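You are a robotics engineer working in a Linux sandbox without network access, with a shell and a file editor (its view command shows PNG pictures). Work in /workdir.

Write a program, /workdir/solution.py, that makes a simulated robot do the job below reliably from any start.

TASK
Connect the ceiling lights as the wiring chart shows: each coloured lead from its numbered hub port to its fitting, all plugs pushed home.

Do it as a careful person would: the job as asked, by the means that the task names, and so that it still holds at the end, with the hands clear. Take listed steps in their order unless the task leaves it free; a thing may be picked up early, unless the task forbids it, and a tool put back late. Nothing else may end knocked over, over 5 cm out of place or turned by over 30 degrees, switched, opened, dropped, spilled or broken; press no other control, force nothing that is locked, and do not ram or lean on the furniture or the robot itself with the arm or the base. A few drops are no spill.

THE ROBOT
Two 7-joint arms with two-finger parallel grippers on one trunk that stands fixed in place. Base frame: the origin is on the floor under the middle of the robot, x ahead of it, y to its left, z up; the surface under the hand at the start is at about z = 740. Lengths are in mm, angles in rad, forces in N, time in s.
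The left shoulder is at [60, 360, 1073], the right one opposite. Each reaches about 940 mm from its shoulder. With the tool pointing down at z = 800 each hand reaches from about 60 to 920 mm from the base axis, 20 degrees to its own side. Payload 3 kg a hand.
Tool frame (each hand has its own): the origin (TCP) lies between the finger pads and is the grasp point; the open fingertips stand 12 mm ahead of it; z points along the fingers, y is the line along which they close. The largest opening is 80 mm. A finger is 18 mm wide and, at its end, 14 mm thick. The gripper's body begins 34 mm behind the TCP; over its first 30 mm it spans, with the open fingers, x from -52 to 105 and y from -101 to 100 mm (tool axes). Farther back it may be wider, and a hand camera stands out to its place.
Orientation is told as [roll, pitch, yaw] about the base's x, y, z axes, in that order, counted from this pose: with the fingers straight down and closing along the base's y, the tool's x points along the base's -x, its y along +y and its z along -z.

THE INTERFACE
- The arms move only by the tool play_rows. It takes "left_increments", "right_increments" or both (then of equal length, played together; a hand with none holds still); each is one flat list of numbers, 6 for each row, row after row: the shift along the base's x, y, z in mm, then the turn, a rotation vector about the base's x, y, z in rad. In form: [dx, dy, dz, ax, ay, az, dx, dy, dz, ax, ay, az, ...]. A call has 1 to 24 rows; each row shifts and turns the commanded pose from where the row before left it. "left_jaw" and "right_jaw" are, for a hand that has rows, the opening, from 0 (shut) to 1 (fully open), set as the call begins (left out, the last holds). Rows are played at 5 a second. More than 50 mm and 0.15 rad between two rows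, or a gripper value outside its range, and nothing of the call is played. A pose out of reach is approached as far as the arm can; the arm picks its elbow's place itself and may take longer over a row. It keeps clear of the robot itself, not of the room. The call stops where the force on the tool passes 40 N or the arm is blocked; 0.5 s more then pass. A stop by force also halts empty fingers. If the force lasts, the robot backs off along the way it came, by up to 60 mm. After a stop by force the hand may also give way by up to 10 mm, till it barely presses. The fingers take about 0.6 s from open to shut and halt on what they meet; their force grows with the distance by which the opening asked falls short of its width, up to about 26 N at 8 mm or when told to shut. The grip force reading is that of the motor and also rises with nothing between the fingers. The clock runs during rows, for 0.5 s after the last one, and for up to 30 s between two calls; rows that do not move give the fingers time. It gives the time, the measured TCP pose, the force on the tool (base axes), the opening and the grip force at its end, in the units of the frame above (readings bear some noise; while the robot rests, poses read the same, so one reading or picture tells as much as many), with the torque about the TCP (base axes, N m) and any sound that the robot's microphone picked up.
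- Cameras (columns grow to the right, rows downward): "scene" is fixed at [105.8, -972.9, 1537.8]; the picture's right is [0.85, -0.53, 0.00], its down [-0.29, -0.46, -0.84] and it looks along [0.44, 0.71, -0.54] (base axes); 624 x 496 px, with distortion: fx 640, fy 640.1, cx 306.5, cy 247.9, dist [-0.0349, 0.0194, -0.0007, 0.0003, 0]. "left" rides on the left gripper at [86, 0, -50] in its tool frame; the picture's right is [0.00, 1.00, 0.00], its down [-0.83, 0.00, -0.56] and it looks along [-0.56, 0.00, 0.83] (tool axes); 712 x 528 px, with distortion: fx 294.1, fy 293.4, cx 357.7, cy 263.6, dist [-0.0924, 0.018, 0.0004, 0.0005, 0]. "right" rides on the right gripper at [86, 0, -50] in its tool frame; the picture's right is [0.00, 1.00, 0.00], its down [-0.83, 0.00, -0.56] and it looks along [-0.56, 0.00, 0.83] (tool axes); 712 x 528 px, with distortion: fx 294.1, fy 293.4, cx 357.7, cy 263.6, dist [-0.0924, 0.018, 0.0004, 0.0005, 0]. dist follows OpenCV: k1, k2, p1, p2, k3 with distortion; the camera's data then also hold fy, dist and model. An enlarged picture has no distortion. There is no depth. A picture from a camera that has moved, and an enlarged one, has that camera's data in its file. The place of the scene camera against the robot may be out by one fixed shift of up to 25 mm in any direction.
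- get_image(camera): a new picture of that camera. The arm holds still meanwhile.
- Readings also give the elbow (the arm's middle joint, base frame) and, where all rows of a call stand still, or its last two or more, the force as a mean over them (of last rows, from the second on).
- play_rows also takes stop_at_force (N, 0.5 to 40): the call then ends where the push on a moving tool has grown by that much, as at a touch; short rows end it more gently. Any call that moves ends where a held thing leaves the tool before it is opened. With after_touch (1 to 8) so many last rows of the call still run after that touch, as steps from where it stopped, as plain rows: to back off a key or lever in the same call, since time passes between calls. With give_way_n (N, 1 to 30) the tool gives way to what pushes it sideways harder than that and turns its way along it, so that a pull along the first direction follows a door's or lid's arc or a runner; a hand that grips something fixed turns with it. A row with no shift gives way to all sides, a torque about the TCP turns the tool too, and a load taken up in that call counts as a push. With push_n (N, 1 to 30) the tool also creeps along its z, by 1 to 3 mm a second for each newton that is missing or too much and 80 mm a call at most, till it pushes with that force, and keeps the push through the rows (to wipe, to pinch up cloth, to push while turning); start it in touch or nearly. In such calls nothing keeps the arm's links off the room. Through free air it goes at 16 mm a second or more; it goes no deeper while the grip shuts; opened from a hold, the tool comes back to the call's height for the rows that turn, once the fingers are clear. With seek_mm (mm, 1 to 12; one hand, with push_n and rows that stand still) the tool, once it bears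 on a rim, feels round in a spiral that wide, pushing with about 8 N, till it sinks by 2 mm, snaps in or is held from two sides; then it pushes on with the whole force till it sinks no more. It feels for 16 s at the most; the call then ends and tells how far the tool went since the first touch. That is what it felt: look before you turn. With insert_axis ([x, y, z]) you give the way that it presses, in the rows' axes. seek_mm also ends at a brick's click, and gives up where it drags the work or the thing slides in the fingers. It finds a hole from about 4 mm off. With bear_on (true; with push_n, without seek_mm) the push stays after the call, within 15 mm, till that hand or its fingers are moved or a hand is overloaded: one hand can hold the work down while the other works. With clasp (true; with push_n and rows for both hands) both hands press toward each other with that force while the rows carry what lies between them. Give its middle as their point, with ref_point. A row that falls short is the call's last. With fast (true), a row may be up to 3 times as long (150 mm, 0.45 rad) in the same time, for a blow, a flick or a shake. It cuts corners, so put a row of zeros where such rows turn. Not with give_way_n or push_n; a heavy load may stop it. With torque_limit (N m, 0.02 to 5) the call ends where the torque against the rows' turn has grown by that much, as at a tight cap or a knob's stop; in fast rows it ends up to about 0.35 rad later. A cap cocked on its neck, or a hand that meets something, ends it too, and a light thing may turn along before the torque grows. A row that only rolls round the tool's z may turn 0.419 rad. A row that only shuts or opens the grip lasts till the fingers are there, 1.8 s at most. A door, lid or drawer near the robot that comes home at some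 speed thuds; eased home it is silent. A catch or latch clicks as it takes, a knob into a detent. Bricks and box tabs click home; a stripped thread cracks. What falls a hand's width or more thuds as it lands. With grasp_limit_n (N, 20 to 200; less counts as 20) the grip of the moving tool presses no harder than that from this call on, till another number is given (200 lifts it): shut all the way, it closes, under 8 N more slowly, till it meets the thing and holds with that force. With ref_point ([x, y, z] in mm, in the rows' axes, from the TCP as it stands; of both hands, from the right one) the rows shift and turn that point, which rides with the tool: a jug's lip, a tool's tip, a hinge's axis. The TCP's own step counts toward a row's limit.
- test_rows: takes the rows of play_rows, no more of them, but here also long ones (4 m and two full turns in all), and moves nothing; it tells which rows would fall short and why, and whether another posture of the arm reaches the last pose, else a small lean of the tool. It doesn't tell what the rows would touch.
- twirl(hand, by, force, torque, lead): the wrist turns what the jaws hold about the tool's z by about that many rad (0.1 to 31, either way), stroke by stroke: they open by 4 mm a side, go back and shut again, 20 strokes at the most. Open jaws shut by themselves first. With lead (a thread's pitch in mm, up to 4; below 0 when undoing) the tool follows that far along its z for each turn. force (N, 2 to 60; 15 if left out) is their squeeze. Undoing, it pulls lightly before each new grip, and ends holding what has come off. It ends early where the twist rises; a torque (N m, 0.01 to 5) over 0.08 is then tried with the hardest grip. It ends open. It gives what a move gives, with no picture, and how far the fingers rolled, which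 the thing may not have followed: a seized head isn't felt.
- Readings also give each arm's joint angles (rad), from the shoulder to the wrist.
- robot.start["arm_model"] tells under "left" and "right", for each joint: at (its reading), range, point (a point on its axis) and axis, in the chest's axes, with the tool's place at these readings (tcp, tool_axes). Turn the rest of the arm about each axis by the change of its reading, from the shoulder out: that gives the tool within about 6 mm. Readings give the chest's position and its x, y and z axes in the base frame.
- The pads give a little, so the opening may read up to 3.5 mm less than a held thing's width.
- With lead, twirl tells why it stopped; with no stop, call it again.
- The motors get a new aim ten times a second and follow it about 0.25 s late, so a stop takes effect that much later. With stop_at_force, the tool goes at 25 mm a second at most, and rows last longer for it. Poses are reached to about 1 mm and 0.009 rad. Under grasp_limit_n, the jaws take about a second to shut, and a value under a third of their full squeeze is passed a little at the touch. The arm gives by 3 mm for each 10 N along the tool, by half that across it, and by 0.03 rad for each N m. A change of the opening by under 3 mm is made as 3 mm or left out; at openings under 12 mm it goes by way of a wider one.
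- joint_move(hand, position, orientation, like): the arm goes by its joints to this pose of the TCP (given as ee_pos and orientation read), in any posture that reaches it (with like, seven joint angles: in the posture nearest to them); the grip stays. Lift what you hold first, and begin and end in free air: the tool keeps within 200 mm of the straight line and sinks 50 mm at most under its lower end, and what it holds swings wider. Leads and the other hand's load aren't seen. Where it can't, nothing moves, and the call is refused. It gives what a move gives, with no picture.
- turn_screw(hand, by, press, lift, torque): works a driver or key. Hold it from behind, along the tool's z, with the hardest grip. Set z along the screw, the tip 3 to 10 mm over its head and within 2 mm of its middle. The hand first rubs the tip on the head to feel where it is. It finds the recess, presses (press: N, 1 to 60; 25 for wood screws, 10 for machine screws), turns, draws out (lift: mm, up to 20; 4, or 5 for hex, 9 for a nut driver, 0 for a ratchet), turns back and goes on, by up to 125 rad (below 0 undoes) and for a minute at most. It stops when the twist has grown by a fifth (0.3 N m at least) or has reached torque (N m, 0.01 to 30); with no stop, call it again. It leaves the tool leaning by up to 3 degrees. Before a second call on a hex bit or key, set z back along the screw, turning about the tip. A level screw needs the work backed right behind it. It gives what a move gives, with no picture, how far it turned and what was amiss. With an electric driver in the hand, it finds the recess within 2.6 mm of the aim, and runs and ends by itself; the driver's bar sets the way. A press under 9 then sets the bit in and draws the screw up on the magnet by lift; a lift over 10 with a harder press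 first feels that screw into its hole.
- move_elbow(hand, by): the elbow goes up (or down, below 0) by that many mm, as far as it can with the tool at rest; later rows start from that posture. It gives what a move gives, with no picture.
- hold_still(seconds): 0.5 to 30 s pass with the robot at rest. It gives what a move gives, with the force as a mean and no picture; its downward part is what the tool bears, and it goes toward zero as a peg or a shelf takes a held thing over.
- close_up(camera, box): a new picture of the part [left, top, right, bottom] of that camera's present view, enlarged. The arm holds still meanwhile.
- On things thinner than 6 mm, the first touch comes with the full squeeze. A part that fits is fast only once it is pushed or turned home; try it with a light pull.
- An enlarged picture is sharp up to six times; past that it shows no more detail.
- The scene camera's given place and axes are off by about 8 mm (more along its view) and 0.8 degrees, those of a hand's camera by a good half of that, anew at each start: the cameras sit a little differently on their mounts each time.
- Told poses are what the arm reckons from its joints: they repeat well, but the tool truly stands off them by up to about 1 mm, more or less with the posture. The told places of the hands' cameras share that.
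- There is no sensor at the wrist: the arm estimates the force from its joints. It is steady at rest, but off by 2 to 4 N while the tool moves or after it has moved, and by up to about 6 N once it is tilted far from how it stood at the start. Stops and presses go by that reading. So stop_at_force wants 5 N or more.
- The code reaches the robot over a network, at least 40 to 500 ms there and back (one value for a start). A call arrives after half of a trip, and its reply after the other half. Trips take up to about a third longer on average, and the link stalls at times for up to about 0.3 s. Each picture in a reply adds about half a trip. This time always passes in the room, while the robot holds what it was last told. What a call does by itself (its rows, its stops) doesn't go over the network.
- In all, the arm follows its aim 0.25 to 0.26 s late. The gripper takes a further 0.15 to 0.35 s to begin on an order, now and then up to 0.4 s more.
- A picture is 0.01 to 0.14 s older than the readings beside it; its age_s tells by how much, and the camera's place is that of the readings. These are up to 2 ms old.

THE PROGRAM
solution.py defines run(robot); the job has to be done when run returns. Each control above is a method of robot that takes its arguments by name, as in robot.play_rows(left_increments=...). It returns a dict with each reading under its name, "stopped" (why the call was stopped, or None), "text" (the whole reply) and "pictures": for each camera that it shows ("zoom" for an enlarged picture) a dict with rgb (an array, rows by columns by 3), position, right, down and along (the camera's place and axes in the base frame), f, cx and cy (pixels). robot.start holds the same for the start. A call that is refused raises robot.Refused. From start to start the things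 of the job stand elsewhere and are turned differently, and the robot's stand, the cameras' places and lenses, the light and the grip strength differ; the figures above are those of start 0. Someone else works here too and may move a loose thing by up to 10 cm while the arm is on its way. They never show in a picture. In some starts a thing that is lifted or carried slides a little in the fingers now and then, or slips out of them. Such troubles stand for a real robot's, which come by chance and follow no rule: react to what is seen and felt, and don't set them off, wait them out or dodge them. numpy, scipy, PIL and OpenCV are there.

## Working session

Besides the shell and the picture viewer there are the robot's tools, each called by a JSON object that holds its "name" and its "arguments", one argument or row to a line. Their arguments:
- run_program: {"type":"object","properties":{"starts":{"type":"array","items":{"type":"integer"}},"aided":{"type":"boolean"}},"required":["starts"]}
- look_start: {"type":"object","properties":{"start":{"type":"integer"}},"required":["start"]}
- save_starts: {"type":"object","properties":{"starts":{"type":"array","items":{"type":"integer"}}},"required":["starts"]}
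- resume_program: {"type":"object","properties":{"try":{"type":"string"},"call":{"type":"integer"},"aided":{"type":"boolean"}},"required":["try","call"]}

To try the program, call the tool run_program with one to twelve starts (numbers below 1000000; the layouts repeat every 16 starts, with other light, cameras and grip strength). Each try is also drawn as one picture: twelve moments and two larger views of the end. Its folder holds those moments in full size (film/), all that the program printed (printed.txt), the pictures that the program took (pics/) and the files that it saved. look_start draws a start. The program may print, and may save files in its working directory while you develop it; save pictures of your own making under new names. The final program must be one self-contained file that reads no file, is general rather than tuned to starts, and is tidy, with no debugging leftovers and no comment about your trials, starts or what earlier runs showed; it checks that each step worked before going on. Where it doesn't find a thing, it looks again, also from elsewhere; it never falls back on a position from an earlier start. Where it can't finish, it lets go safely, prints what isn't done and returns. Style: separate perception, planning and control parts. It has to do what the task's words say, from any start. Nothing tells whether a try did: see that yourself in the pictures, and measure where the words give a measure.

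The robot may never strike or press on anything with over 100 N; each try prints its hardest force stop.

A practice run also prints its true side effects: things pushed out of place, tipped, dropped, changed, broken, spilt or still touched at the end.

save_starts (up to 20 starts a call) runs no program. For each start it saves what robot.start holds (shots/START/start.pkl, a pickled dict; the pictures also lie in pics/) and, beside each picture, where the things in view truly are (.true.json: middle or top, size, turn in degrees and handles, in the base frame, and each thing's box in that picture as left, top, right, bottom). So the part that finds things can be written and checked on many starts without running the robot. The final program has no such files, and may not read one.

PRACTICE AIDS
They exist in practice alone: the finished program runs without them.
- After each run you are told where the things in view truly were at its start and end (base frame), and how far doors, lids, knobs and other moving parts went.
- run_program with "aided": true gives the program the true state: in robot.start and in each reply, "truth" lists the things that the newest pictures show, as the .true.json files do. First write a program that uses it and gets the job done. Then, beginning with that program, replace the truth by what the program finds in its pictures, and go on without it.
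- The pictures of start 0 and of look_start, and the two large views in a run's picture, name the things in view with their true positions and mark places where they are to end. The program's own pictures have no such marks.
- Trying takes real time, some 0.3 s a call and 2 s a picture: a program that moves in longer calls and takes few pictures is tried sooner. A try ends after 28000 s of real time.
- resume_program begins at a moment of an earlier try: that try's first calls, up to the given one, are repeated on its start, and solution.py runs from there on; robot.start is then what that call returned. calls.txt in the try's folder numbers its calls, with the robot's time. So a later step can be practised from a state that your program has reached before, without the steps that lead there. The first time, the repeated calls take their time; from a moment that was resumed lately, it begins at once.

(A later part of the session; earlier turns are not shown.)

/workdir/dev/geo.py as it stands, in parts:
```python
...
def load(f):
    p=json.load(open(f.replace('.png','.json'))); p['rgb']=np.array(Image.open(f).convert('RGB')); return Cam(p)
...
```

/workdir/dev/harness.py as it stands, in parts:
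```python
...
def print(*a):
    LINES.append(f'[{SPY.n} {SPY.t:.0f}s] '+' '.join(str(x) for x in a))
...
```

View /workdir/runs/011_start0/film.png

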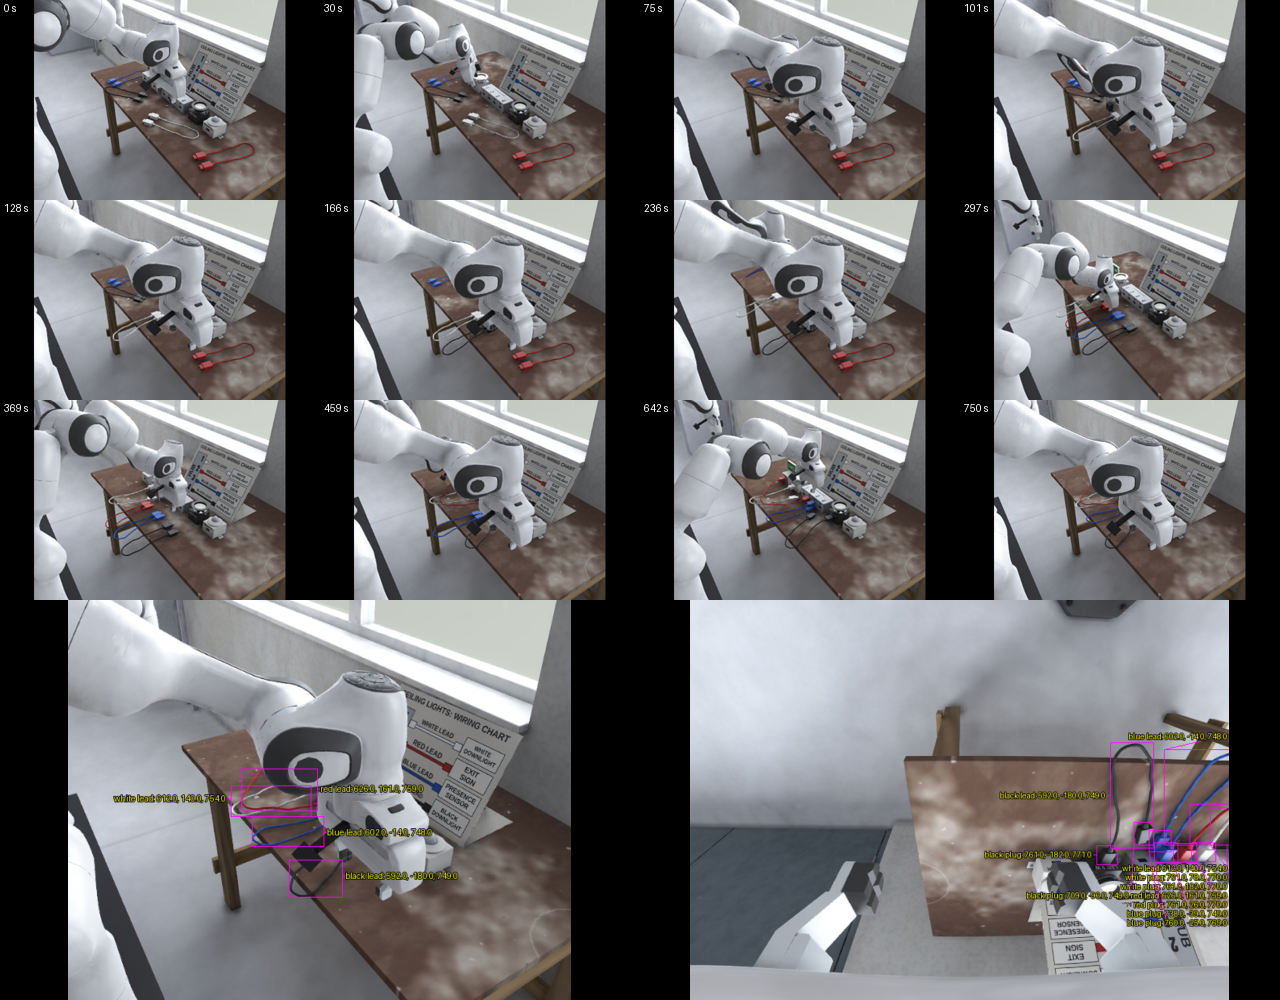

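```bash
cd /workdir; cat dev/src/40_plugs.py; cat dev/mont.py; ls runs/011_start0/pics | tr '\n' ' ' | sed 's/[0-9]*_[a-z]*.json //g'
```

```text
# ======================================================================
# Perception: the table and the plugs
# ======================================================================

BODY = np.array([(PLUG_REAR, -PLUG_WIDTH / 2, -PLUG_HEIGHT / 2), (PLUG_SHOULDER, PLUG_WIDTH / 2, PLUG_HEIGHT / 2)])
NOSE = np.array([(PLUG_SHOULDER, -11.0, -5.0), (PLUG_TIP, 11.0, 5.0)])
BOOT = np.array([(PLUG_REAR - 13, -6.0, -6.0), (PLUG_REAR, 6.0, 6.0)])
SURE = 0.66  # likeness from which a plug counts as seen


@dataclass
class Table:
    level: float
    front: float
    back: float

    def sheet(self, step, aim, radius):
        """Points of the top near the aim."""
        return grid(np.arange(max(self.front, aim[0] - radius), min(self.back, aim[0] + radius), step),
                    np.arange(aim[1] - radius, aim[1] + radius, step), [self.level])[:, :, 0]


def find_table(views, level, face):
    """The strip of table on which leads may lie, from the edge nearest the robot."""
    sheet = grid(np.arange(face - 400, face - 140, 2), np.arange(-400, 400, 8), [level])[:, :, 0]
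    tops = [view.sample(np.log(view.rgb.astype(np.float32) + 8), sheet) for view in views]
    steps = np.concatenate([np.linalg.norm(top[2:] - top[:-2], axis=2) for top in tops], axis=1)
    return Table(level, sheet[1 + np.median(np.nan_to_num(steps), axis=1).argmax(), 0, 0], face + 90)


def ramp(value, zero, one):
    return np.clip((value - zero) / (one - zero), 0, 1)


def crosses(box, start, way, near):
    """Whether the lines start + t * way meet the box at some t above near."""
    enter, leave = near, np.inf
    for axis in range(3):
        rate = 1 / (way[..., axis] + np.float32(1e-6))
        first, second = ((np.float32(side) - start[..., axis]) * rate for side in box[:, axis])
        enter, leave = np.maximum(enter, np.minimum(first, second)), np.minimum(leave, np.maximum(first, second))
    return leave > enter


def plug_edges():
    """Points on the plug's rounded edges, with each edge's direction and the normals of its two faces."""
    edges = []
    for box, axis, ends in itertools.product((BODY, NOSE), range(3), itertools.product((0, 1), repeat=2)):
        others = [k for k in range(3) if k != axis]
        normals = np.eye(3)[others] * (2 * np.array(ends) - 1)[:, None]
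        if box is NOSE and normals[0, 0] < 0:
            continue
        corner = np.zeros(3)
        corner[others] = box[ends, others]
        low, high = box[0, axis] + 3, box[1, axis] - 3
        for place in np.linspace(low, high, 2 + int((high - low) / 6)):
            edges.append([corner + place * np.eye(3)[axis] - 0.45 * normals.sum(0), np.eye(3)[axis], *normals])
    return np.array(edges, np.float32).transpose(1, 0, 2)


EDGES = plug_edges()
INSIDE = np.vstack([grid((-23, -12, 0, 10), (-11, 0, 11), (-4, 7)).reshape(-1, 3),
                    grid((18, 24), (-9, -3, 3, 9), (3,)).reshape(-1, 3),
                    grid((-30, -33, -36, -39, -42), (0,), (0,)).reshape(-1, 3)]).astype(np.float32)
AROUND = np.vstack([grid((-22, -10, 2, 12, 24), (-18, 18), (-6, 8)).reshape(-1, 3),
                    grid((31, 35), (-8, -3, 3, 8), (2,)).reshape(-1, 3),
                    grid((-32, -36, -40), (-11, 11), (-2, 2)).reshape(-1, 3)]).astype(np.float32)


class Look:
    """A view of the table round an aim, prepared for finding plugs in it."""

    def __init__(self, view, table, aim):
        self.view, self.table, self.aim = view, table, aim
        self.clear = view.unhidden()
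        self.tones = {0: np.log(view.rgb.astype(np.float32) + 8)}
        tones = self.blurred(1.0)
        top = view.sample(np.where(self.clear[..., None], tones, np.nan), table.sheet(4, aim, 300)[:55])
        gripper = np.median(tones[-12:, 200:-200].reshape(-1, 3), axis=0)
        top = top[np.isfinite(top[..., 0])] - gripper
        if len(top) < 50:
            raise Trouble("the table is not in view")
        wood = np.median(top[top[:, 0] - top[:, 2] >= np.median(top[:, 0] - top[:, 2]) * 0.8 - 0.01], axis=0)
        red, green, blue = (tones - gripper).transpose(2, 0, 1)
        light = (red + green + blue) / 3 - wood.mean()
        warmth = (red - blue) / max(wood[0] - wood[2], 0.15)
        grey = ramp(warmth, 0.55, 0.25) * ramp(warmth, -1.0, -0.5)
        self.masks = {"white": grey * ramp(light, -0.1, 0.45), "black": grey * ramp(light, 0.4, 0.15),
                      "red": ramp(red - green, 0.3, 0.5), "blue": ramp(blue - red, 0.2, 0.45)}

    def blurred(self, blur):
        if blur not in self.tones:
            self.tones[blur] = cv2.GaussianBlur(self.tones[0], (0, 0), blur)
        return self.tones[blur]

    def blur_for(self, point, length):
        """That length at that point in pixels, to the half pixel."""
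        return max(1.0, round(2 * length * self.view.focal[0] / np.linalg.norm(point - self.view.origin)) / 2)

    def likeness(self, colour, origins, axes, blur):
        """For many poses: how well a plug so placed explains the picture's edges and colours, about 1 at best."""
        eye = np.einsum("ni,nij->nj", self.view.origin - origins, axes)[:, None].astype(np.float32)

        def pixels(points):
            return self.view.project(points @ axes.transpose(0, 2, 1) + origins[:, None]).astype(np.float32)

        def values(image, where):
            return cv2.remap(image, where[..., 0], where[..., 1], cv2.INTER_LINEAR)

        def mean(terms, weights):
            return (terms * weights).sum(1) / (weights.sum(1) + 1)

        points, ways, *normals = EDGES
        seen = np.maximum(*(((eye - points) * normal).sum(2) for normal in normals)) > 0
        for core in (BODY - [(-1.2,), (1.2,)], NOSE - [(-1.2,), (1.2,)], BOOT):
            seen &= ~crosses(core, points, eye - points, 0)
        here = pixels(points)
        aside = (pixels(points + ways) - here)[..., ::-1] * np.float32((1, -1))
        aside *= blur / (np.linalg.norm(aside, axis=2, keepdims=True) + 1e-6)
        step = np.linalg.norm(values(self.blurred(blur), here + aside) - values(self.blurred(blur), here - aside), axis=2)
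        free = ~(crosses(BODY * 1.1, AROUND, eye - AROUND, -9) | crosses(NOSE * 1.1, AROUND, eye - AROUND, -9))
        mask = self.masks[colour]
        fill = values(mask, pixels(INSIDE)).mean(1) - 0.7 * mean(values(mask, pixels(AROUND)), free)
        return 0.7 * mean(step / (step + 0.25), seen) + 0.5 * fill

    def fit(self, colour, pose, spread, rounds=7):
        """The best pose near this one, and its likeness; spread is in the plug's own shifts and turns."""
        random, best, spread = np.random.default_rng(0), np.zeros(6), np.array(spread, float)
        for k in range(rounds):
            tries = best + random.normal(size=(160, 6)) * spread
            tries[0] = best
            origins, axes = pose.place(tries[:, :3]), pose.axes @ Rotation.from_rotvec(tries[:, 3:]).as_matrix()
            scores = self.likeness(colour, origins, axes, self.blur_for(pose.origin, 1.6 if k < rounds / 2 else 0.8))
            elite = tries[np.argsort(-scores)[:14]]
            best, spread = elite.mean(0), 0.25 * spread + 0.75 * elite.std(0)
        return Pose(origins[scores.argmax()], axes[scores.argmax()]), scores.max()

    def refit(self, colour, pose):
        return self.fit(colour, pose, (2.5, 2.5, 0, 0, 0, 0.12))

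    def plugs(self, colour, radius, allowed):
        """The plugs of that colour that lie near the aim, at allowed places, best first, as (pose, likeness)."""
        sheet = self.table.sheet(2, self.aim, radius) + (PLUG_HEIGHT - 4) * UP
        mask = np.nan_to_num(self.view.sample(np.where(self.clear, self.masks[colour], 0), sheet))
        seeds = sheet[::2, ::2][(cv2.blur(mask, (10, 10)) > 0.6)[::2, ::2] & (cv2.blur(mask, (50, 50)) < 0.7)[::2, ::2]]
        seeds = seeds[allowed(seeds)] - (PLUG_HEIGHT / 2 - 4) * UP
        if not len(seeds):
            return []
        headings = np.arange(0, 2 * np.pi, np.pi / 10)
        places = np.array([seeds + 5 * along(heading) for heading in headings])
        scores = np.array([self.likeness(colour, origins, np.tile(turned("z", heading), (len(seeds), 1, 1)),
                                         self.blur_for(self.aim, 2.2)) for origins, heading in zip(places, headings)])
        found = []
        while len(found) < 10 and scores.max() > 0.42:
            turn, seed = np.unravel_index(scores.argmax(), scores.shape)
            found.append(self.refit(colour, level_pose(places[turn, seed], headings[turn])))
            scores[np.ix_(abs(wrapped(headings - headings[turn])) < 0.8,
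                          np.linalg.norm(seeds - seeds[seed], axis=1) < 16)] = 0
        return distinct(found)


def distinct(found):
    """Of the (pose, likeness) pairs that claim the same room, the best."""
    kept = []
    for pose, score in sorted(found, key=lambda item: -item[1]):
        if not any((abs((other.inverse() @ pose).place(INSIDE[:32])[:, :2]) < (22, 11)).all(1).any()
                   for other, _ in kept):
            kept.append((pose, score))
    return kept


import sys
from PIL import Image
out=sys.argv[1]; cols=int(sys.argv[2]); fs=sys.argv[3:]
rot=False; sc=1.0
while fs[0].startswith('-'):
    if fs[0]=='-r': rot=True
    else: sc=float(fs[0][2:])
    fs=fs[1:]
ims=[Image.open(f).convert('RGB') for f in fs]
if rot: ims=[i.rotate(180) for i in ims]
if sc!=1: ims=[i.resize((int(i.size[0]*sc),int(i.size[1]*sc)),Image.LANCZOS) for i in ims]
w=max(i.size[0] for i in ims);h=max(i.size[1] for i in ims)
o=Image.new('RGB',(cols*w,((len(ims)+cols-1)//cols)*h))
for k,i in enumerate(ims): o.paste(i,((k%cols)*w,(k//cols)*h))
o.save(out)
000_left.png 000_right.png 000_scene.png 003_left.png 006_left.png 008_left.png 010_left.png 013_left.png 015_left.png 017_left.png 021_right.png 023_right.png 026_right.png 028_right.png 030_right.png 033_right.png 035_right.png 038_right.png 039_zoom.png 042_right.png 056_left.png 059_left.png 077_left.png 089_left.png 094_right.png 109_right.png 115_left.png 130_left.png 140_left.png 145_left.png 160_right.png 170_right.png 174_right.png 189_left.png 200_left.png 203_left.png 210_left.png 215_left.png 222_right.png 231_right.png 235_right.png 241_right.png 245_right.png 251_right.png 263_left.png 266_left.png 272_left.png 277_left.png 282_left.png 285_left.png 291_left.png 296_left.png 301_left.png 312_left.png 316_right.png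 322_right.png 327_right.png 335_right.png 344_right.png 348_right.png 354_right.png 360_right.png 365_right.png 375_right.png 384_right.png 394_right.png 400_right.png 402_right.png 408_right.png 410_right.png 417_right.png 426_right.png 436_left.png 439_left.png 446_left.png 452_left.png 458_right.png 461_right.png 464_right.png 467_right.png 470_right.png 474_right.png 477_right.png 480_right.png 483_right.png 486_right.png 489_right.png 492_right.png 495_right.png 498_right.png 501_right.png 504_right.png 
```

```bash
cd /workdir; P=runs/011_start0/pics; python dev/mont.py v/m.png 4 -r -s0.6 $P/174_right.png $P/189_left.png $P/210_left.png $P/215_left.png $P/222_right.png $P/241_right.png $P/251_right.png $P/272_left.png $P/291_left.png $P/316_right.png $P/335_right.png $P/348_right.png $P/354_right.png $P/375_right.png $P/426_right.png $P/461_right.png; head -30 runs/011_start0/calls.txt; wc -l runs/011_start0/calls.txt
```

```text
1 2.4 s play_rows
2 4.3 s play_rows
3 4.3 s get_image
4 7.0 s play_rows
5 7.1 s get_image
6 9.3 s play_rows
7 9.4 s get_image
8 11.4 s play_rows
9 11.5 s get_image
10 13.5 s play_rows
11 13.6 s get_image
12 15.6 s play_rows
13 15.7 s get_image
14 18.3 s play_rows
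15 18.4 s get_image
16 22.8 s play_rows
17 25.0 s play_rows
18 25.1 s get_image
19 27.5 s play_rows
20 27.6 s get_image
21 29.8 s play_rows
22 29.9 s get_image
23 32.0 s play_rows
24 32.1 s get_image
25 34.2 s play_rows
26 34.3 s get_image
27 36.4 s play_rows
28 36.4 s get_image
29 39.0 s play_rows
30 39.1 s get_image
459 runs/011_start0/calls.txt
```

View /workdir/v/m.png

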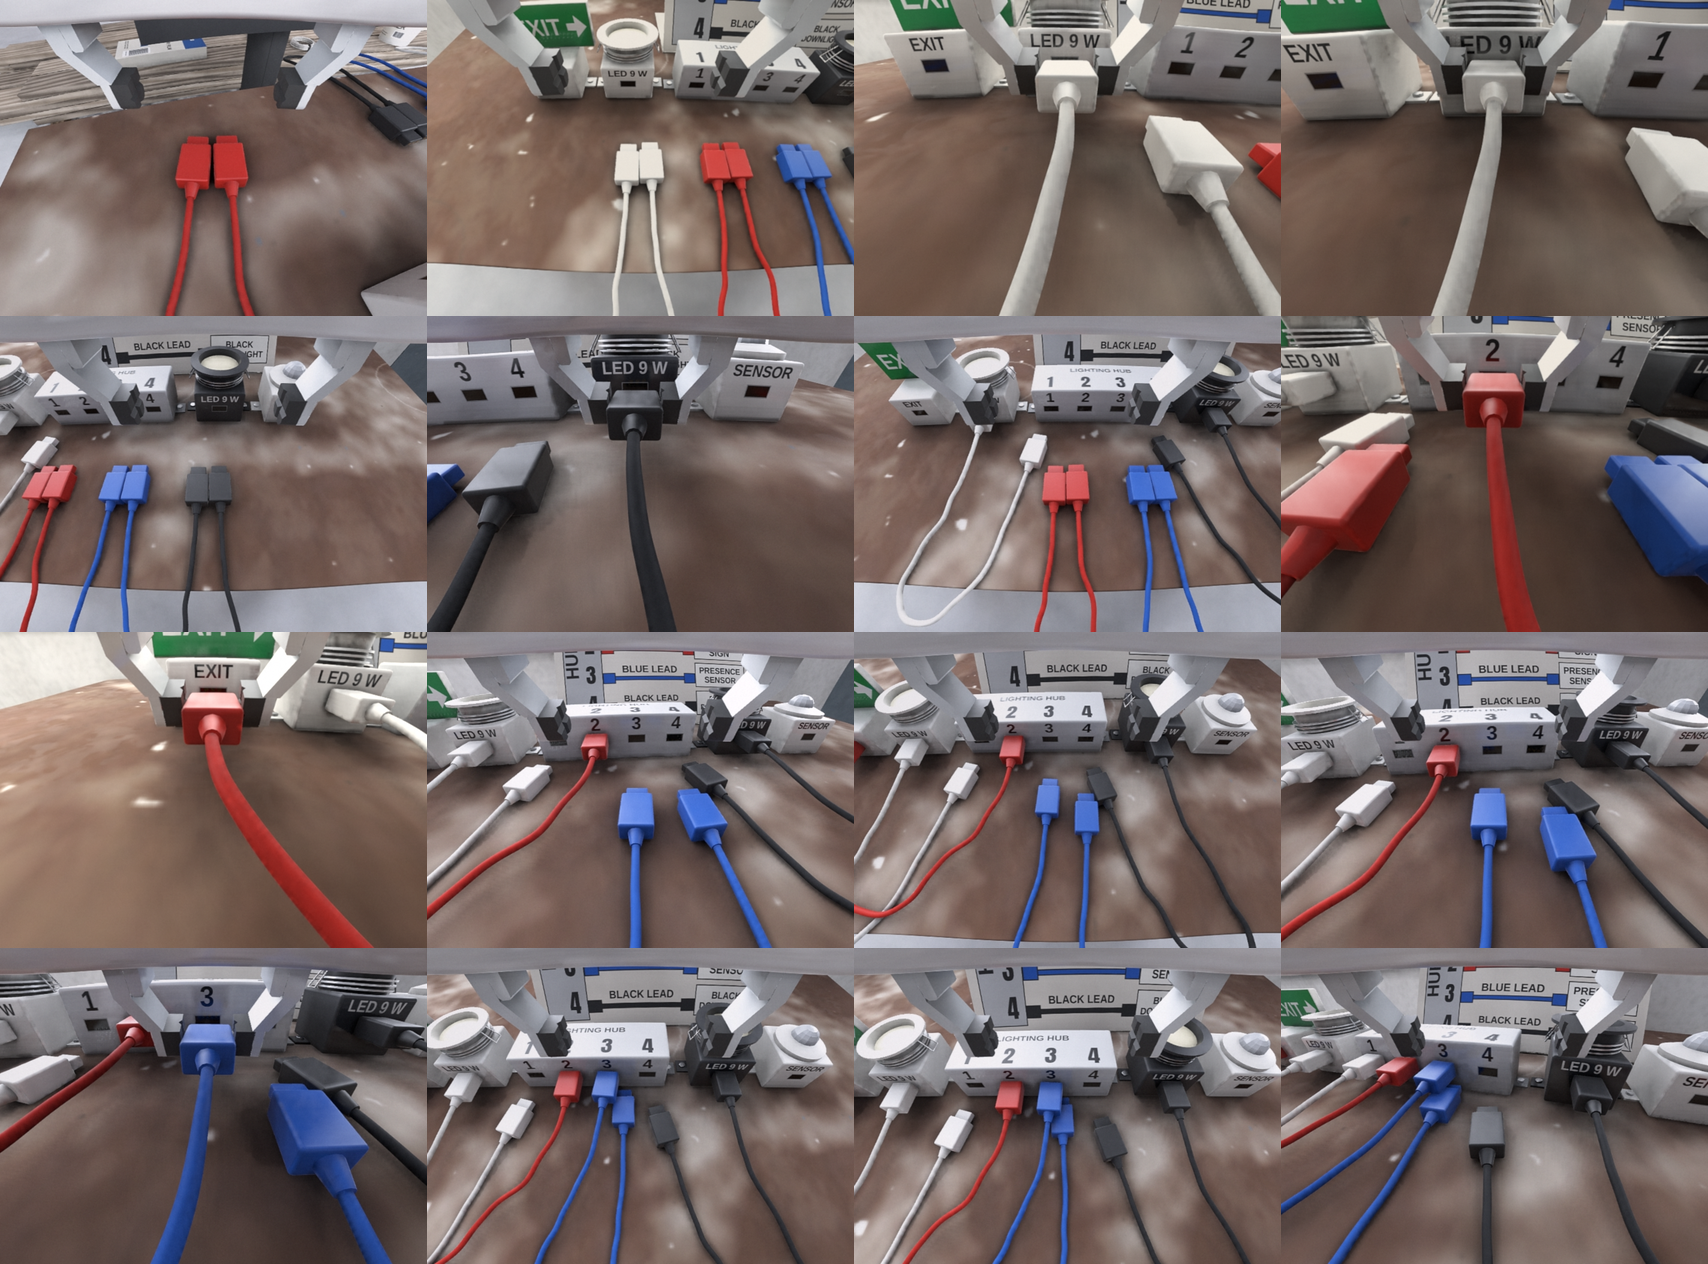

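```bash
cd /workdir; cat > dev/showlog.py <<'E'
import pickle,sys,numpy as np
d=pickle.load(open(sys.argv[1]+'/log.pkl','rb'))
rs=[tuple(map(int,a.split('-'))) for a in sys.argv[2:]]
for r in d['log']:
    if any(a<=r['n']<=b for a,b in rs):
        if r['call'] in('inhand','take_in'): continue
        if r['call']=='get_image':
            print(r['n'],'img',[(t['name'][:3],[round(v) for v in t['centre']],t['yaw'],t['tilt']) for t in r['truth'] or [] if 'plug' in t['name']]); continue
        print(r['n'],round(r['t'],1),r['call'][:4],{k:(round(v,2) if isinstance(v,float) else v) for k,v in r['args'].items() if k!='insert_axis'},r.get('ee_pos'),r.get('orientation'),'F',r.get('force'),r.get('opening'),r.get('gripper_force'),(r['stopped'] or '')[:110],r['heard'] or '',r.get('short') or '')
E
python dev/showlog.py runs/011_start0 172-183 276-288 311-352
```

```text
172 330.4 play {'stop_at_force': 9} [649.9, 206.9, 758.8] [-0.003, -0.304, 0.027] F [-0.9, 0.0, 0.7] 40.0 0.0   
173 331.4 play {'left_jaw': 0.0} [649.9, 206.9, 758.9] [-0.003, -0.304, 0.027] F [-0.9, 0.0, 0.9] 27.4 26.1   
174 332.6 play {} [650.2, 207.5, 799.1] [-0.003, -0.302, 0.027] F [-0.9, -1.0, -1.9] 27.4 26.0   
175 333.9 play {} [702.0, 180.3, 781.1] [-0.005, -0.305, 0.0] F [-0.3, -1.4, 0.1] 27.4 26.0   
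176 img [('whi', [682, 122, 749], -97.0, 90), ('whi', [715, 181, 771], -90.0, 90), ('red', [655, 41, 749], -89.0, 90), ('red', [654, 69, 749], -91.0, 90), ('blu', [655, -70, 749], -89.0, 90), ('blu', [654, -42, 749], -91.0, 90), ('bla', [653, -180, 749], -89.0, 90), ('bla', [651, -152, 749], -91.0, 90)]
177 335.5 play {} [728.5, 181.9, 780.2] [0.008, -0.302, -0.004] F [-1.5, -2.7, -0.6] 27.4 25.9   
178 336.3 play {} [727.8, 181.4, 780.1] [-0.005, -0.306, -0.009] F [-0.9, -2.2, -1.2] 27.4 26.2   
179 338.2 play {'stop_at_force': 6} [736.9, 181.1, 779.8] [0.003, -0.309, -0.004] F [-0.8, -2.0, -2.1] 27.4 26.1 stopped in row 7 (left hand): the force on the tool changed by as much as was asked; the commanded pose now li  
180 341.9 play {'push_n': 20, 'seek_mm': 5} [748.5, 181.4, 780.2] [0.01, -0.292, -0.005] F [-4.0, -2.6, -0.8] 27.4 26.5 stopped in row 10 (left hand): it sank and bears again, or is held from two sides; the commanded pose is now t snap 
181 img [('whi', [710, 100, 749], -103.0, 90), ('whi', [761, 182, 770], -90.0, 89), ('red', [655, 41, 749], -89.0, 90), ('red', [654, 69, 749], -91.0, 90), ('blu', [655, -70, 749], -89.0, 90), ('blu', [654, -42, 749], -91.0, 90), ('bla', [653, -180, 749], -89.0, 90), ('bla', [651, -152, 749], -91.0, 90)]
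182 343.9 play {'left_jaw': 0.45} [748.5, 181.5, 780.2] [0.01, -0.292, -0.005] F [-1.8, -2.6, -1.1] 36.4 0.0   
183 345.3 play {} [743.2, 181.3, 824.7] [0.002, -0.288, -0.002] F [-0.1, -2.0, -1.8] 36.4 0.1   
276 494.2 play {'right_jaw': 0.5} [649.0, -17.6, 784.9] [0.005, -0.304, -0.092] F [-1.5, -0.4, 2.6] 40.0 0.0   
277 496.2 play {'stop_at_force': 9} [648.7, -16.7, 758.4] [-0.003, -0.298, -0.091] F [-0.5, -1.9, 2.7] 40.0 0.0   
278 497.2 play {'right_jaw': 0.0} [648.7, -16.7, 758.5] [-0.003, -0.3, -0.091] F [-0.5, -2.1, 3.1] 27.4 25.7   
279 498.5 play {} [648.0, -17.7, 793.6] [-0.003, -0.298, -0.091] F [-0.4, -2.5, 0.6] 27.4 26.2   
280 500.1 play {} [702.8, -25.8, 780.0] [0.0, -0.3, 0.002] F [0.2, -1.2, 0.7] 27.4 26.2   
281 img [('whi', [719, 99, 749], -105.0, 90), ('whi', [761, 182, 770], -90.0, 90), ('red', [761, 26, 770], -90.0, 90), ('red', [761, 297, 771], -90.0, 89), ('blu', [662, -79, 749], -86.0, 90), ('blu', [715, -26, 771], -90.0, 90), ('bla', [761, -182, 771], -90.0, 89), ('bla', [709, -96, 749], -73.0, 90)]
282 501.5 play {} [728.2, -25.6, 780.0] [0.002, -0.298, 0.0] F [-3.0, -1.9, -0.1] 27.4 26.1   
283 504.1 play {'stop_at_force': 6} [742.9, -25.6, 779.7] [0.002, -0.3, 0.002] F [-0.6, 0.2, -1.0] 27.4 25.9 stopped in row 10 (right hand): the force on the tool changed by as much as was asked; the commanded pose now   
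284 521.3 play {'push_n': 20, 'seek_mm': 5} [745.0, -27.0, 781.4] [-0.003, -0.291, 0.028] F [-7.2, 11.1, 2.2] 27.4 25.9   
285 img [('whi', [719, 99, 749], -105.0, 90), ('whi', [761, 182, 770], -90.0, 90), ('red', [761, 26, 770], -90.0, 90), ('red', [761, 297, 771], -90.0, 89), ('blu', [665, -79, 749], -83.0, 90), ('blu', [757, -27, 771], -88.0, 87), ('bla', [761, -182, 771], -90.0, 89), ('bla', [709, -96, 749], -73.0, 90)]
286 523.6 play {} [681.9, -35.0, 779.2] [-0.003, -0.305, -0.019] F [0.5, 0.9, 1.3] 27.4 26.0   
287 524.4 play {} [677.6, -26.7, 779.7] [0.002, -0.299, -0.004] F [-0.5, 0.6, 0.3] 27.4 26.2   
288 525.2 play {} [677.5, -26.4, 780.0] [0.002, -0.299, -0.005] F [0.0, 0.4, 0.3] 27.4 25.6   
311 img [('whi', [719, 99, 749], -105.0, 90), ('whi', [761, 182, 770], -90.0, 90), ('red', [761, 26, 770], -90.0, 90), ('red', [761, 297, 771], -90.0, 89), ('blu', [667, -75, 749], -90.0, 90), ('blu', [715, -28, 770], -91.0, 90), ('bla', [761, -182, 771], -90.0, 89), ('bla', [709, -95, 749], -73.0, 90)]
312 557.5 play {} [727.8, -28.5, 780.7] [0.004, -0.305, -0.003] F [-0.5, 0.1, -0.7] 27.4 26.0   
313 558.3 play {} [727.4, -26.9, 780.4] [-0.006, -0.3, -0.002] F [-0.2, -1.4, 0.0] 27.4 26.3   
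314 559.0 play {} [728.5, -27.3, 782.0] [0.004, -0.305, -0.004] F [-0.3, -1.3, -1.1] 27.4 25.7   
315 561.0 play {'stop_at_force': 6} [735.6, -27.8, 780.7] [0.004, -0.305, -0.004] F [-1.1, -0.9, -0.1] 27.4 26.1 stopped in row 7 (right hand): the force on the tool changed by as much as was asked; the commanded pose now l  
316 564.7 play {'push_n': 20, 'seek_mm': 5} [748.8, -25.5, 781.0] [0.002, -0.283, 0.009] F [-3.1, -0.2, 0.2] 27.4 25.9 stopped in row 10 (right hand): it sank and bears again, or is held from two sides; the commanded pose is now  snap 
317 img [('whi', [719, 99, 749], -105.0, 90), ('whi', [761, 182, 770], -90.0, 90), ('red', [761, 26, 770], -90.0, 90), ('red', [761, 297, 771], -90.0, 89), ('blu', [721, -64, 749], -88.0, 90), ('blu', [761, -26, 770], -90.0, 89), ('bla', [761, -182, 771], -90.0, 89), ('bla', [709, -96, 749], -74.0, 90)]
318 566.7 play {'right_jaw': 0.45} [748.8, -25.5, 780.9] [0.002, -0.283, 0.009] F [-1.8, -0.2, 0.2] 36.4 0.1   
319 568.1 play {} [743.9, -26.0, 825.9] [0.002, -0.283, 0.009] F [-0.8, 0.2, -0.6] 36.4 0.0   
320 569.1 play {} [743.8, -25.1, 879.3] [0.002, -0.283, 0.009] F [-0.6, 0.3, 0.5] 36.4 0.1   
321 570.6 play {'right_jaw': 1.0} [647.4, -76.3, 894.9] [-0.005, 0.101, 0.003] F [0.5, -1.3, 2.0] 79.6 0.1   
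322 img [('whi', [719, 99, 749], -105.0, 90), ('whi', [761, 182, 770], -90.0, 90), ('red', [761, 26, 770], -90.0, 90), ('red', [761, 297, 771], -90.0, 89), ('blu', [721, -64, 749], -88.0, 90), ('blu', [761, -26, 770], -90.0, 89), ('bla', [761, -182, 771], -90.0, 89), ('bla', [709, -96, 749], -74.0, 90)]
323 570.6 test {} None None F None None None   
324 574.1 play {'right_jaw': 0.0} [715.5, -60.5, 845.4] [-0.003, 0.002, -0.005] F [-0.8, 0.1, 0.9] 0.0 20.7   
325 575.5 play {} [714.3, -60.0, 782.1] [0.005, 0.0, 0.004] F [0.3, -1.1, 3.4] 0.0 20.9   
326 578.7 play {'stop_at_force': 6} [715.2, -59.9, 769.9] [0.0, 0.0, -0.002] F [0.3, -1.6, 2.2] 0.0 20.0 stopped in row 12 (right hand): the force on the tool changed by as much as was asked; the commanded pose now   
327 581.0 play {'push_n': 6} [703.3, -36.7, 770.1] [0.0, -0.002, -0.009] F [1.0, -2.2, 3.7] 0.0 0.0 stopped in row 7 (right hand): the force on the tool passed its limit at 40 N (the readings are from after the  
328 582.0 play {} [702.7, -34.8, 799.4] [0.0, -0.002, -0.007] F [1.0, -0.1, 1.2] 0.0 0.2   
329 583.0 play {} [702.6, -34.8, 879.5] [0.0, -0.002, -0.007] F [0.1, -0.9, 0.5] 0.0 0.0   
330 584.5 play {'right_jaw': 1.0} [701.3, -65.5, 896.6] [0.0, 0.103, 0.004] F [0.1, 0.5, 1.6] 79.6 0.0   
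331 img [('whi', [719, 99, 749], -105.0, 90), ('whi', [761, 182, 770], -90.0, 90), ('red', [761, 26, 770], -90.0, 90), ('red', [761, 297, 771], -90.0, 89), ('blu', [734, -46, 749], -88.0, 90), ('blu', [760, -25, 770], -94.0, 90), ('bla', [761, -182, 771], -90.0, 89), ('bla', [709, -96, 749], -74.0, 90)]
332 584.5 test {} None None F None None None   
333 587.7 play {'right_jaw': 0.0} [728.6, -55.4, 844.3] [0.002, 0.0, -0.004] F [0.6, -0.6, 1.3] 0.0 20.7   
334 589.1 play {} [728.8, -54.8, 782.0] [0.002, 0.0, -0.004] F [1.1, -0.5, 3.6] 0.0 20.9   
335 592.2 play {'stop_at_force': 6} [727.9, -54.5, 769.7] [-0.002, -0.004, 0.003] F [1.1, -1.6, 3.8] 0.0 20.2 stopped in row 12 (right hand): the force on the tool changed by as much as was asked; the commanded pose now   
336 594.0 play {'push_n': 6} [706.3, -46.5, 769.6] [-0.002, -0.004, 0.003] F [2.4, -2.9, 6.2] 0.0 20.2   
337 595.2 play {} [707.3, -47.0, 798.8] [-0.002, -0.006, 0.003] F [-0.3, -1.3, -0.3] 0.0 20.8   
338 596.3 play {} [707.0, -46.8, 879.5] [-0.002, -0.006, 0.002] F [1.6, -0.6, 1.6] 0.0 20.1   
339 597.8 play {'right_jaw': 1.0} [714.6, -48.9, 895.3] [0.006, 0.104, 0.004] F [-1.4, -1.5, 1.0] 80.0 0.1   
340 img [('whi', [719, 99, 749], -105.0, 90), ('whi', [761, 182, 770], -90.0, 90), ('red', [761, 26, 770], -90.0, 90), ('red', [761, 297, 771], -90.0, 89), ('blu', [737, -49, 749], -90.0, 90), ('blu', [760, -25, 770], -94.0, 90), ('bla', [761, -182, 771], -90.0, 89), ('bla', [709, -96, 749], -74.0, 90)]
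341 597.8 test {} None None F None None None   
342 600.9 play {'right_jaw': 0.0} [730.7, -57.0, 844.8] [-0.007, 0.0, 0.004] F [0.3, -0.9, -1.0] 0.0 17.3   
343 602.3 play {} [730.8, -55.9, 782.4] [0.002, -0.005, -0.005] F [0.2, -1.4, 1.4] 0.0 18.1   
344 605.3 play {'stop_at_force': 6} [731.1, -55.6, 769.7] [0.005, 0.003, -0.005] F [-0.4, -1.4, 3.5] 0.0 17.4 stopped in row 12 (right hand): the force on the tool changed by as much as was asked; the commanded pose now   
345 607.3 play {'push_n': 6} [710.2, -35.7, 769.7] [-0.002, -0.002, -0.002] F [3.8, -4.4, 5.1] 0.0 17.8   
346 608.3 play {} [707.7, -33.7, 796.8] [-0.002, 0.0, -0.002] F [1.3, -1.4, 1.3] 0.0 18.0   
347 609.3 play {} [708.2, -33.5, 880.6] [0.005, 0.004, -0.002] F [-0.5, 0.7, 0.5] 0.0 18.5   
348 610.4 play {'right_jaw': 1.0} [717.3, -50.3, 895.1] [-0.002, 0.099, 0.0] F [-1.6, 0.8, 0.8] 80.0 0.2   
349 img [('whi', [719, 99, 749], -105.0, 90), ('whi', [761, 182, 770], -90.0, 90), ('red', [761, 26, 770], -90.0, 90), ('red', [761, 297, 771], -90.0, 89), ('blu', [738, -39, 749], -87.0, 90), ('blu', [760, -24, 771], -95.0, 88), ('bla', [761, -182, 771], -90.0, 89), ('bla', [709, -96, 749], -74.0, 90)]
350 610.4 test {} None None F None None None   
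351 613.6 play {'right_jaw': 0.0} [731.3, -41.9, 844.9] [0.0, -0.002, 0.0] F [-0.6, 0.4, 1.7] 0.0 20.4   
352 615.2 play {} [732.6, -41.0, 788.4] [0.0, 0.0, 0.0] F [-0.8, -0.5, 4.4] 0.0 0.0 stopped in row 4 (right hand): the force on the tool passed its limit at 40 N (the readings are from after the  
```

```bash
cd /workdir; cat dev/lib.py dev/data.py; sed -n 1,40p dev/t_plug.py; cat runs/011_start0/pics/461_right.json; cat dev/src/20_calib.py dev/src/30_row.py
```

```text
import glob,sys,time,pickle
sys.path.insert(0,'/workdir/dev')
from data import *
DEBUG=[]
for _f in sorted(glob.glob('/workdir/dev/src/*.py')):
    exec(compile(open(_f).read(),_f,'exec'))
def calibrated(s):
    C=pickle.load(open('/workdir/dev/C.pkl','rb'))[s]
    V=views(s)
    for v in V: v['view']=View(v['pic'],C[v['hand']])
    return V,C['table']
import pickle,glob,numpy as np
from PIL import Image
def views(s): return pickle.load(open(glob.glob(f'/workdir/runs/00[89]_start{s}/views.pkl')[0],'rb'))
def sheet(ims,cols,out='/workdir/v/m.png',sc=1.0,rot=False):
    ims=[Image.fromarray(np.ascontiguousarray(np.clip(i,0,255).astype(np.uint8))).convert('RGB') for i in ims]
    if rot: ims=[i.rotate(180) for i in ims]
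    if sc!=1: ims=[i.resize((int(i.size[0]*sc),int(i.size[1]*sc)),Image.LANCZOS) for i in ims]
    w=max(i.size[0] for i in ims);h=max(i.size[1] for i in ims)
    o=Image.new('RGB',(cols*w,((len(ims)+cols-1)//cols)*h))
    for k,i in enumerate(ims): o.paste(i,((k%cols)*w,(k//cols)*h))
    o.save(out)
def plugs(truth):
    T=truth['things'] if isinstance(truth,dict) else truth
    return [(t['name'].split()[0],np.array(t['centre']),np.radians(t['yaw']+90),t) for t in T if t['name'].endswith('plug')]
from lib import *
np.set_printoptions(precision=2,suppress=True,linewidth=200)
def draw(im,v,p,c):
    for box in (BODY,NOSE):
        P=v.project(p.place(grid(*box.T).reshape(-1,3)))
        for i in range(8):
            for b in (1,2,4):
                if i<i^b and (i&1 or b==1): cv2.line(im,tuple((P[i]*16).astype(int)),tuple((P[i^b]*16).astype(int)),c,1,cv2.LINE_AA,4)
if __name__=='__main__':
  E=[];ims=[]
  for s in map(int,sys.argv[1:]):
    V,tz=calibrated(s); T=Table(tz,530,765,-620,620)
    truth={(c,tuple(p)):(c,p,h) for v in V for c,p,h,t in plugs(v['truth'])}.values()
    for k in (0,1,8,9):
        t=time.time(); L=Look(V[k]['view'],T); im=L.view.rgb.copy(); o=[]
        for c in COLOURS:
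            F=L.plugs(c)
            for p,sc in F:
                d=[(np.linalg.norm(p.origin[:2]-q[:2]),np.degrees(wrapped(p.heading-h))) for cc,q,h in truth if cc==c]
                d=min(d); o.append((c[:3],round(float(sc),2),round(float(d[0]),1),round(float(d[1]))))
                E.append((COLOURS.index(c),sc,*d))
                draw(im,L.view,p,(0,255,0) if sc>0.5 else (255,0,255))
        print(s,k,round(time.time()-t,1),*o)
        ims+=[im,np.dstack([L.masks['red']+L.masks['white'],L.masks['white']+0.6*L.masks['black'],L.masks['blue']+L.masks['white']])*255]
  sheet(ims[:16],4,sc=0.66,rot=True); np.save('E.npy',E)
{"position": [603.5, -127.2, 857.4], "right": [-0.2506, 0.9681, 0.0037], "down": [0.6011, 0.1526, 0.7844], "along": [0.7589, 0.1988, -0.6202], "f": 294.1, "cx": 357.7, "cy": 263.6, "fy": 293.4, "dist": [-0.0924, 0.018, 0.0004, 0.0005, 0], "model": "radial", "age_s": 0.037}# ======================================================================
# Perception: the cameras' mounts and the table
# ======================================================================

def calibrate(pictures):
    """The mount error of one hand's camera, from features shared by its pictures, and those features' places."""
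    views = [View(picture) for picture in pictures]
    sift = cv2.SIFT_create(contrastThreshold=0.01, enable_precise_upscale=True)
    features = []
    for view in views:
        keys, codes = sift.detectAndCompute(cv2.cvtColor(view.rgb, cv2.COLOR_RGB2GRAY),
                                            view.unhidden().astype(np.uint8))
        features.append((view.local_rays([key.pt for key in keys]), codes))
    which, rays = [], []
    for a, b in itertools.combinations(range(len(views)), 2):
        for best, second in cv2.BFMatcher().knnMatch(features[a][1], features[b][1], k=2):
            if best.distance < 0.75 * second.distance:
                which.append((a, b))
                rays.append((features[a][0][best.queryIdx], features[b][0][best.trainIdx]))
    origins = np.array([view.origin for view in views])[np.array(which)]
    axes = np.array([view.axes for view in views])[np.array(which)]
    rays = np.array(rays)

    def meet(mount):
        """For each pair of rays: the miss in pixels, the two ranges and the meeting point."""
        start = origins + axes @ mount[3:]
        way = np.einsum("npij,npj->npi", axes, rays @ Rotation.from_rotvec(mount[:3]).as_matrix().T)
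        base, normal = start[:, 1] - start[:, 0], np.cross(way[:, 0], way[:, 1])
        size = np.linalg.norm(normal, axis=1) + 1e-9
        ranges = np.einsum("npi,ni->np", np.cross(base[:, None], way[:, ::-1]), normal) / size[:, None] ** 2
        miss = (normal * base).sum(1) / size / np.linalg.norm(ranges, axis=1) * views[0].focal[0]
        return miss, ranges, start[:, 0] + way[:, 0] * ranges[:, :1]

    mount = np.zeros(6)
    miss, ranges, _ = meet(mount)
    sound = (abs(miss) < 10) & (ranges.min(1) > 80) & (ranges.max(1) < 900)
    origins, axes, rays = origins[sound], axes[sound], rays[sound]
    usual = np.array([0.008] * 3 + [3.0] * 3)
    for scale in (2.0, 0.5):
        mount = least_squares(lambda m: np.r_[meet(m)[0], 0.3 * m / usual], mount,
                              loss="cauchy", f_scale=scale, x_scale=usual).x
    miss, _, points = meet(mount)
    return mount, points[abs(miss) < 1]


def table_level(points):
    heights = points[abs(points[:, 2] - NOMINAL_TABLE) < 25, 2]
    if len(heights) < 10:
        return NOMINAL_TABLE
    crowded = heights[(abs(heights - heights[:, None]) < 1.5).sum(1).argmax()]
    return float(np.median(heights[abs(heights - crowded) < 3]))


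# ======================================================================
# Perception: sockets, labels and the wiring chart
# ======================================================================

COLOURS = ("white", "red", "blue", "black")
PORTS = ("1", "2", "3", "4")
# For each fitting: the label over its socket and the first word of its name on the chart.
FITTINGS = {"exit sign": ("EXIT", "EXIT"), "presence sensor": ("SENSOR", "PRESENCE"),
            "white downlight": ("LED 9 W", "WHITE"), "black downlight": ("LED 9 W", "BLACK")}


def brightness(view):
    return view.rgb.max(2).astype(np.float32)


def face_sheet(pose, wide, low, high, step):
    """Points of an upright face round the pose's origin, laid out as a picture seen from the front."""
    z, y = np.meshgrid(np.arange(high, low - step / 2, -step), np.arange(wide, -wide - step / 2, -step),
                       indexing="ij")
    return pose.place(np.stack([0 * y, y, z], -1))


def socket_likeness(view, image, pose, wide, high, step):
    """How much each point of the face looks like a socket: a dark slot, or a light rim on a dark box."""
    pattern = face_sheet(level_pose((0, 0, 0), 0), 16, -9, 9, step)
    edge = np.maximum(abs(pattern[..., 1]) - SOCKET_WIDTH / 2, abs(pattern[..., 2]) - SOCKET_HEIGHT / 2)
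    face = view.sample(image, face_sheet(pose, wide + 16, -high - 9, high + 9, step))
    seen = np.isfinite(face)
    face = np.where(seen, face, 0)
    likeness = np.maximum(*(cv2.matchTemplate(face, shape.astype(np.float32), cv2.TM_CCOEFF_NORMED) for shape in
                            (np.tanh(edge + 0.3), np.exp(-(edge - 0.3) ** 2) + 0.2 * (edge > 0))))
    whole = cv2.matchTemplate(seen.astype(np.float32), np.ones(edge.shape, np.float32), cv2.TM_CCORR) > edge.size - 1
    return np.where(whole, likeness, 0), whole


def sharpness(view, points):
    """Weight of a view for points on a face that looks toward the robot: more when near and square on."""
    way = points - view.origin
    return (np.maximum(way[..., 0], 0) * 200 ** 2 / np.linalg.norm(way, axis=-1) ** 3) ** 2


def find_sockets(views, table):
    """Poses of the eight sockets, with x into the socket."""
    images = [np.where(view.unhidden(), brightness(view), np.nan) for view in views]

    def swept(pose, wide, high, step):
        sheet = face_sheet(pose, wide, -high, high, step)
        total, weights = 0, 0.1
        for view, image in zip(views, images):
            likeness, whole = socket_likeness(view, image, pose, wide, high, step)
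            weight = whole * sharpness(view, sheet)
            total = total + weight * cv2.GaussianBlur(cv2.dilate(likeness, np.ones((3, 3))), (3, 3), 0)
            weights = weights + weight
        return total / weights, sheet

    def peaks(layers, count):
        scores, points = (np.concatenate([layer[k].reshape((-1,) + layer[k].shape[2:]) for layer in layers])
                          for k in (0, 1))
        for _ in range(count):
            best = scores.argmax()
            yield scores[best], points[best]
            scores[abs(points[:, 1] - points[best, 1]) < 40] = -1

    level = table + SOCKET_LEVEL
    rough = [point for _, point in peaks([swept(level_pose((x, 0, level), 0), 510, 1.5, 1.5)
                                          for x in np.arange(660, 880, 3)], 5)]
    slope = np.median([(a[0] - b[0]) / (a[1] - b[1]) for a, b in itertools.combinations(rough, 2)])
    face = np.median([point[0] - slope * point[1] for point in rough])
    found = list(peaks([swept(level_pose((face + shift, 0, level), -slope), 510, 3, 0.75)
                        for shift in np.arange(-6, 6.1)], len(PORTS) + len(FITTINGS)))
    if min(score for score, _ in found) < 0.45:
        raise Trouble("not all sockets can be seen")
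    points = np.array([point for _, point in found])
    slope, face = np.polyfit(points[:, 1], points[:, 0], 1)
    return [level_pose((face + slope * y, y, np.median(points[:, 2])), -slope) for y in points[:, 1]]


def word_likeness(ink, word, heights):
    """How well the word, with letters of one of these heights in pixels, fits round each pixel."""
    sheet = Image.new("L", (60 * len(word) + 40, 100))
    ImageDraw.Draw(sheet).text((20, 15), word, 255, ImageFont.load_default(60), stroke_width=2)
    left, top, right, bottom = sheet.getbbox()
    letters = np.array(sheet.crop((left - 14, top - 10, right + 14, bottom + 10)), np.float32)
    best = np.full(ink.shape, -1.0)
    for height, stretch in itertools.product(heights, (0.92, 0.96, 1.0, 1.04, 1.08, 1.12)):
        scale = height / (bottom - top)
        shape = cv2.resize(letters, None, fx=scale * stretch, fy=scale, interpolation=cv2.INTER_AREA)
        if shape.shape[0] <= ink.shape[0] and shape.shape[1] <= ink.shape[1]:
            fit = cv2.matchTemplate(*(cv2.GaussianBlur(image, (0, 0), height / 14) for image in (ink, shape)),
                                    cv2.TM_CCOEFF_NORMED)
            part = best[shape.shape[0] // 2:, shape.shape[1] // 2:][:fit.shape[0], :fit.shape[1]]
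            np.maximum(part, fit, out=part)
    return best


def ink_of(face):
    """How much darker than the paper round it each pixel is, with a faint grain that keeps bare paper from matching."""
    face = np.nan_to_num(face)
    paper = cv2.morphologyEx(face, cv2.MORPH_CLOSE, np.ones((13, 13)))
    return ((paper - face) / (paper + 20) + np.random.default_rng(0).normal(0, 0.05, face.shape)).astype(np.float32)


def assigned(scores, names, what):
    """One name for each row of scores; one row may be illegible, as it gets the name left over."""
    rows, columns = linear_sum_assignment(-np.array(scores))
    if np.sort(np.array(scores)[rows, columns])[1] < 0.6:
        raise Trouble(f"{what} cannot be read")
    return [names[column] for column in columns]


def name_sockets(views, poses):
    """The sockets by name, from the label over each and the shade of its box."""
    faces = []
    for pose in poses:
        seen = (view.sample(np.where(view.unhidden(), brightness(view), np.nan), face_sheet(pose, 36, 5, 34, 0.5))
                for view in sorted(views, key=lambda view: -sharpness(view, pose.origin)))
        faces.append(list(itertools.islice((face for face in seen if np.isfinite(face).all()), 2)))
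    dark = int(np.argmin([np.median(face) for face in faces]))
    faces[dark] = [255 - face for face in faces[dark]]
    labels = {port: (port, (28, 31, 34)) for port in PORTS}
    labels.update({name: (label, (18, 19.5, 21)) for name, (label, _) in FITTINGS.items()})
    scores = [[max(word_likeness(ink_of(face), *label).max() for face in faces[k])
               - ((name == "black downlight") != (k == dark)) for name, label in labels.items()]
              for k in range(len(poses))]
    return dict(zip(assigned(scores, list(labels), "the labels on the boxes"), poses))


def find_chart(points, face, table):
    """Pose of the board behind the boxes (x into it, z up its slope), from the features that lie on it."""
    points = points[(points[:, 0] > face + 70) & (points[:, 0] < face + 400) & (points[:, 2] > table + 40)]
    if len(points) < 20:
        raise Trouble("the wiring chart cannot be seen")
    trios = points[np.random.default_rng(0).integers(len(points), size=(300, 3))]
    normals = np.cross(trios[:, 1] - trios[:, 0], trios[:, 2] - trios[:, 0])
    near = abs(((points[:, None] - trios[:, 0]) * normals).sum(2)) < 5 * np.linalg.norm(normals, axis=1)
    points = points[near[:, near.sum(0).argmax()]]
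    normal = np.linalg.svd(points - points.mean(0), full_matrices=False)[2][2]
    normal *= np.sign(normal[0])
    axes = turned("yz", [-np.arcsin(normal[2]), np.arctan2(normal[1], normal[0])])
    return Pose(axes @ np.percentile(points @ axes, [2, 98], axis=0).mean(0), axes)


def read_chart(view, board):
    """For each colour of lead, its port and its fitting.  The chart's rows are the ports, from the top."""
    step = 0.7
    ink = ink_of(view.sample(brightness(view), face_sheet(board, 270, -190, 190, step)))
    heights = np.arange(10, 15.1, 0.7) / step
    likeness, rows = word_likeness(ink, "LEAD", heights), []
    for _ in PORTS:
        row, column = np.unravel_index(likeness.argmax(), likeness.shape)
        rows.append((row, column))
        likeness[max(row - 30, 0):row + 30] = -1

    def read(words, start, end, what):
        windows = [ink[max(row - 24, 0):row + 24, max(column + round(start / step), 0):column + round(end / step)]
                   for row, column in sorted(rows)]
        return assigned([[word_likeness(window, word, heights).max() if window.size else -1
                          for word in words.values()] for window in windows], list(words), what)

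    colours = read({colour: colour.upper() for colour in COLOURS}, -105, -15, "the chart's leads")
    fittings = read({name: word for name, (_, word) in FITTINGS.items()}, 50, 200, "the chart's fittings")
    return dict(zip(colours, zip(PORTS, fittings)))
```

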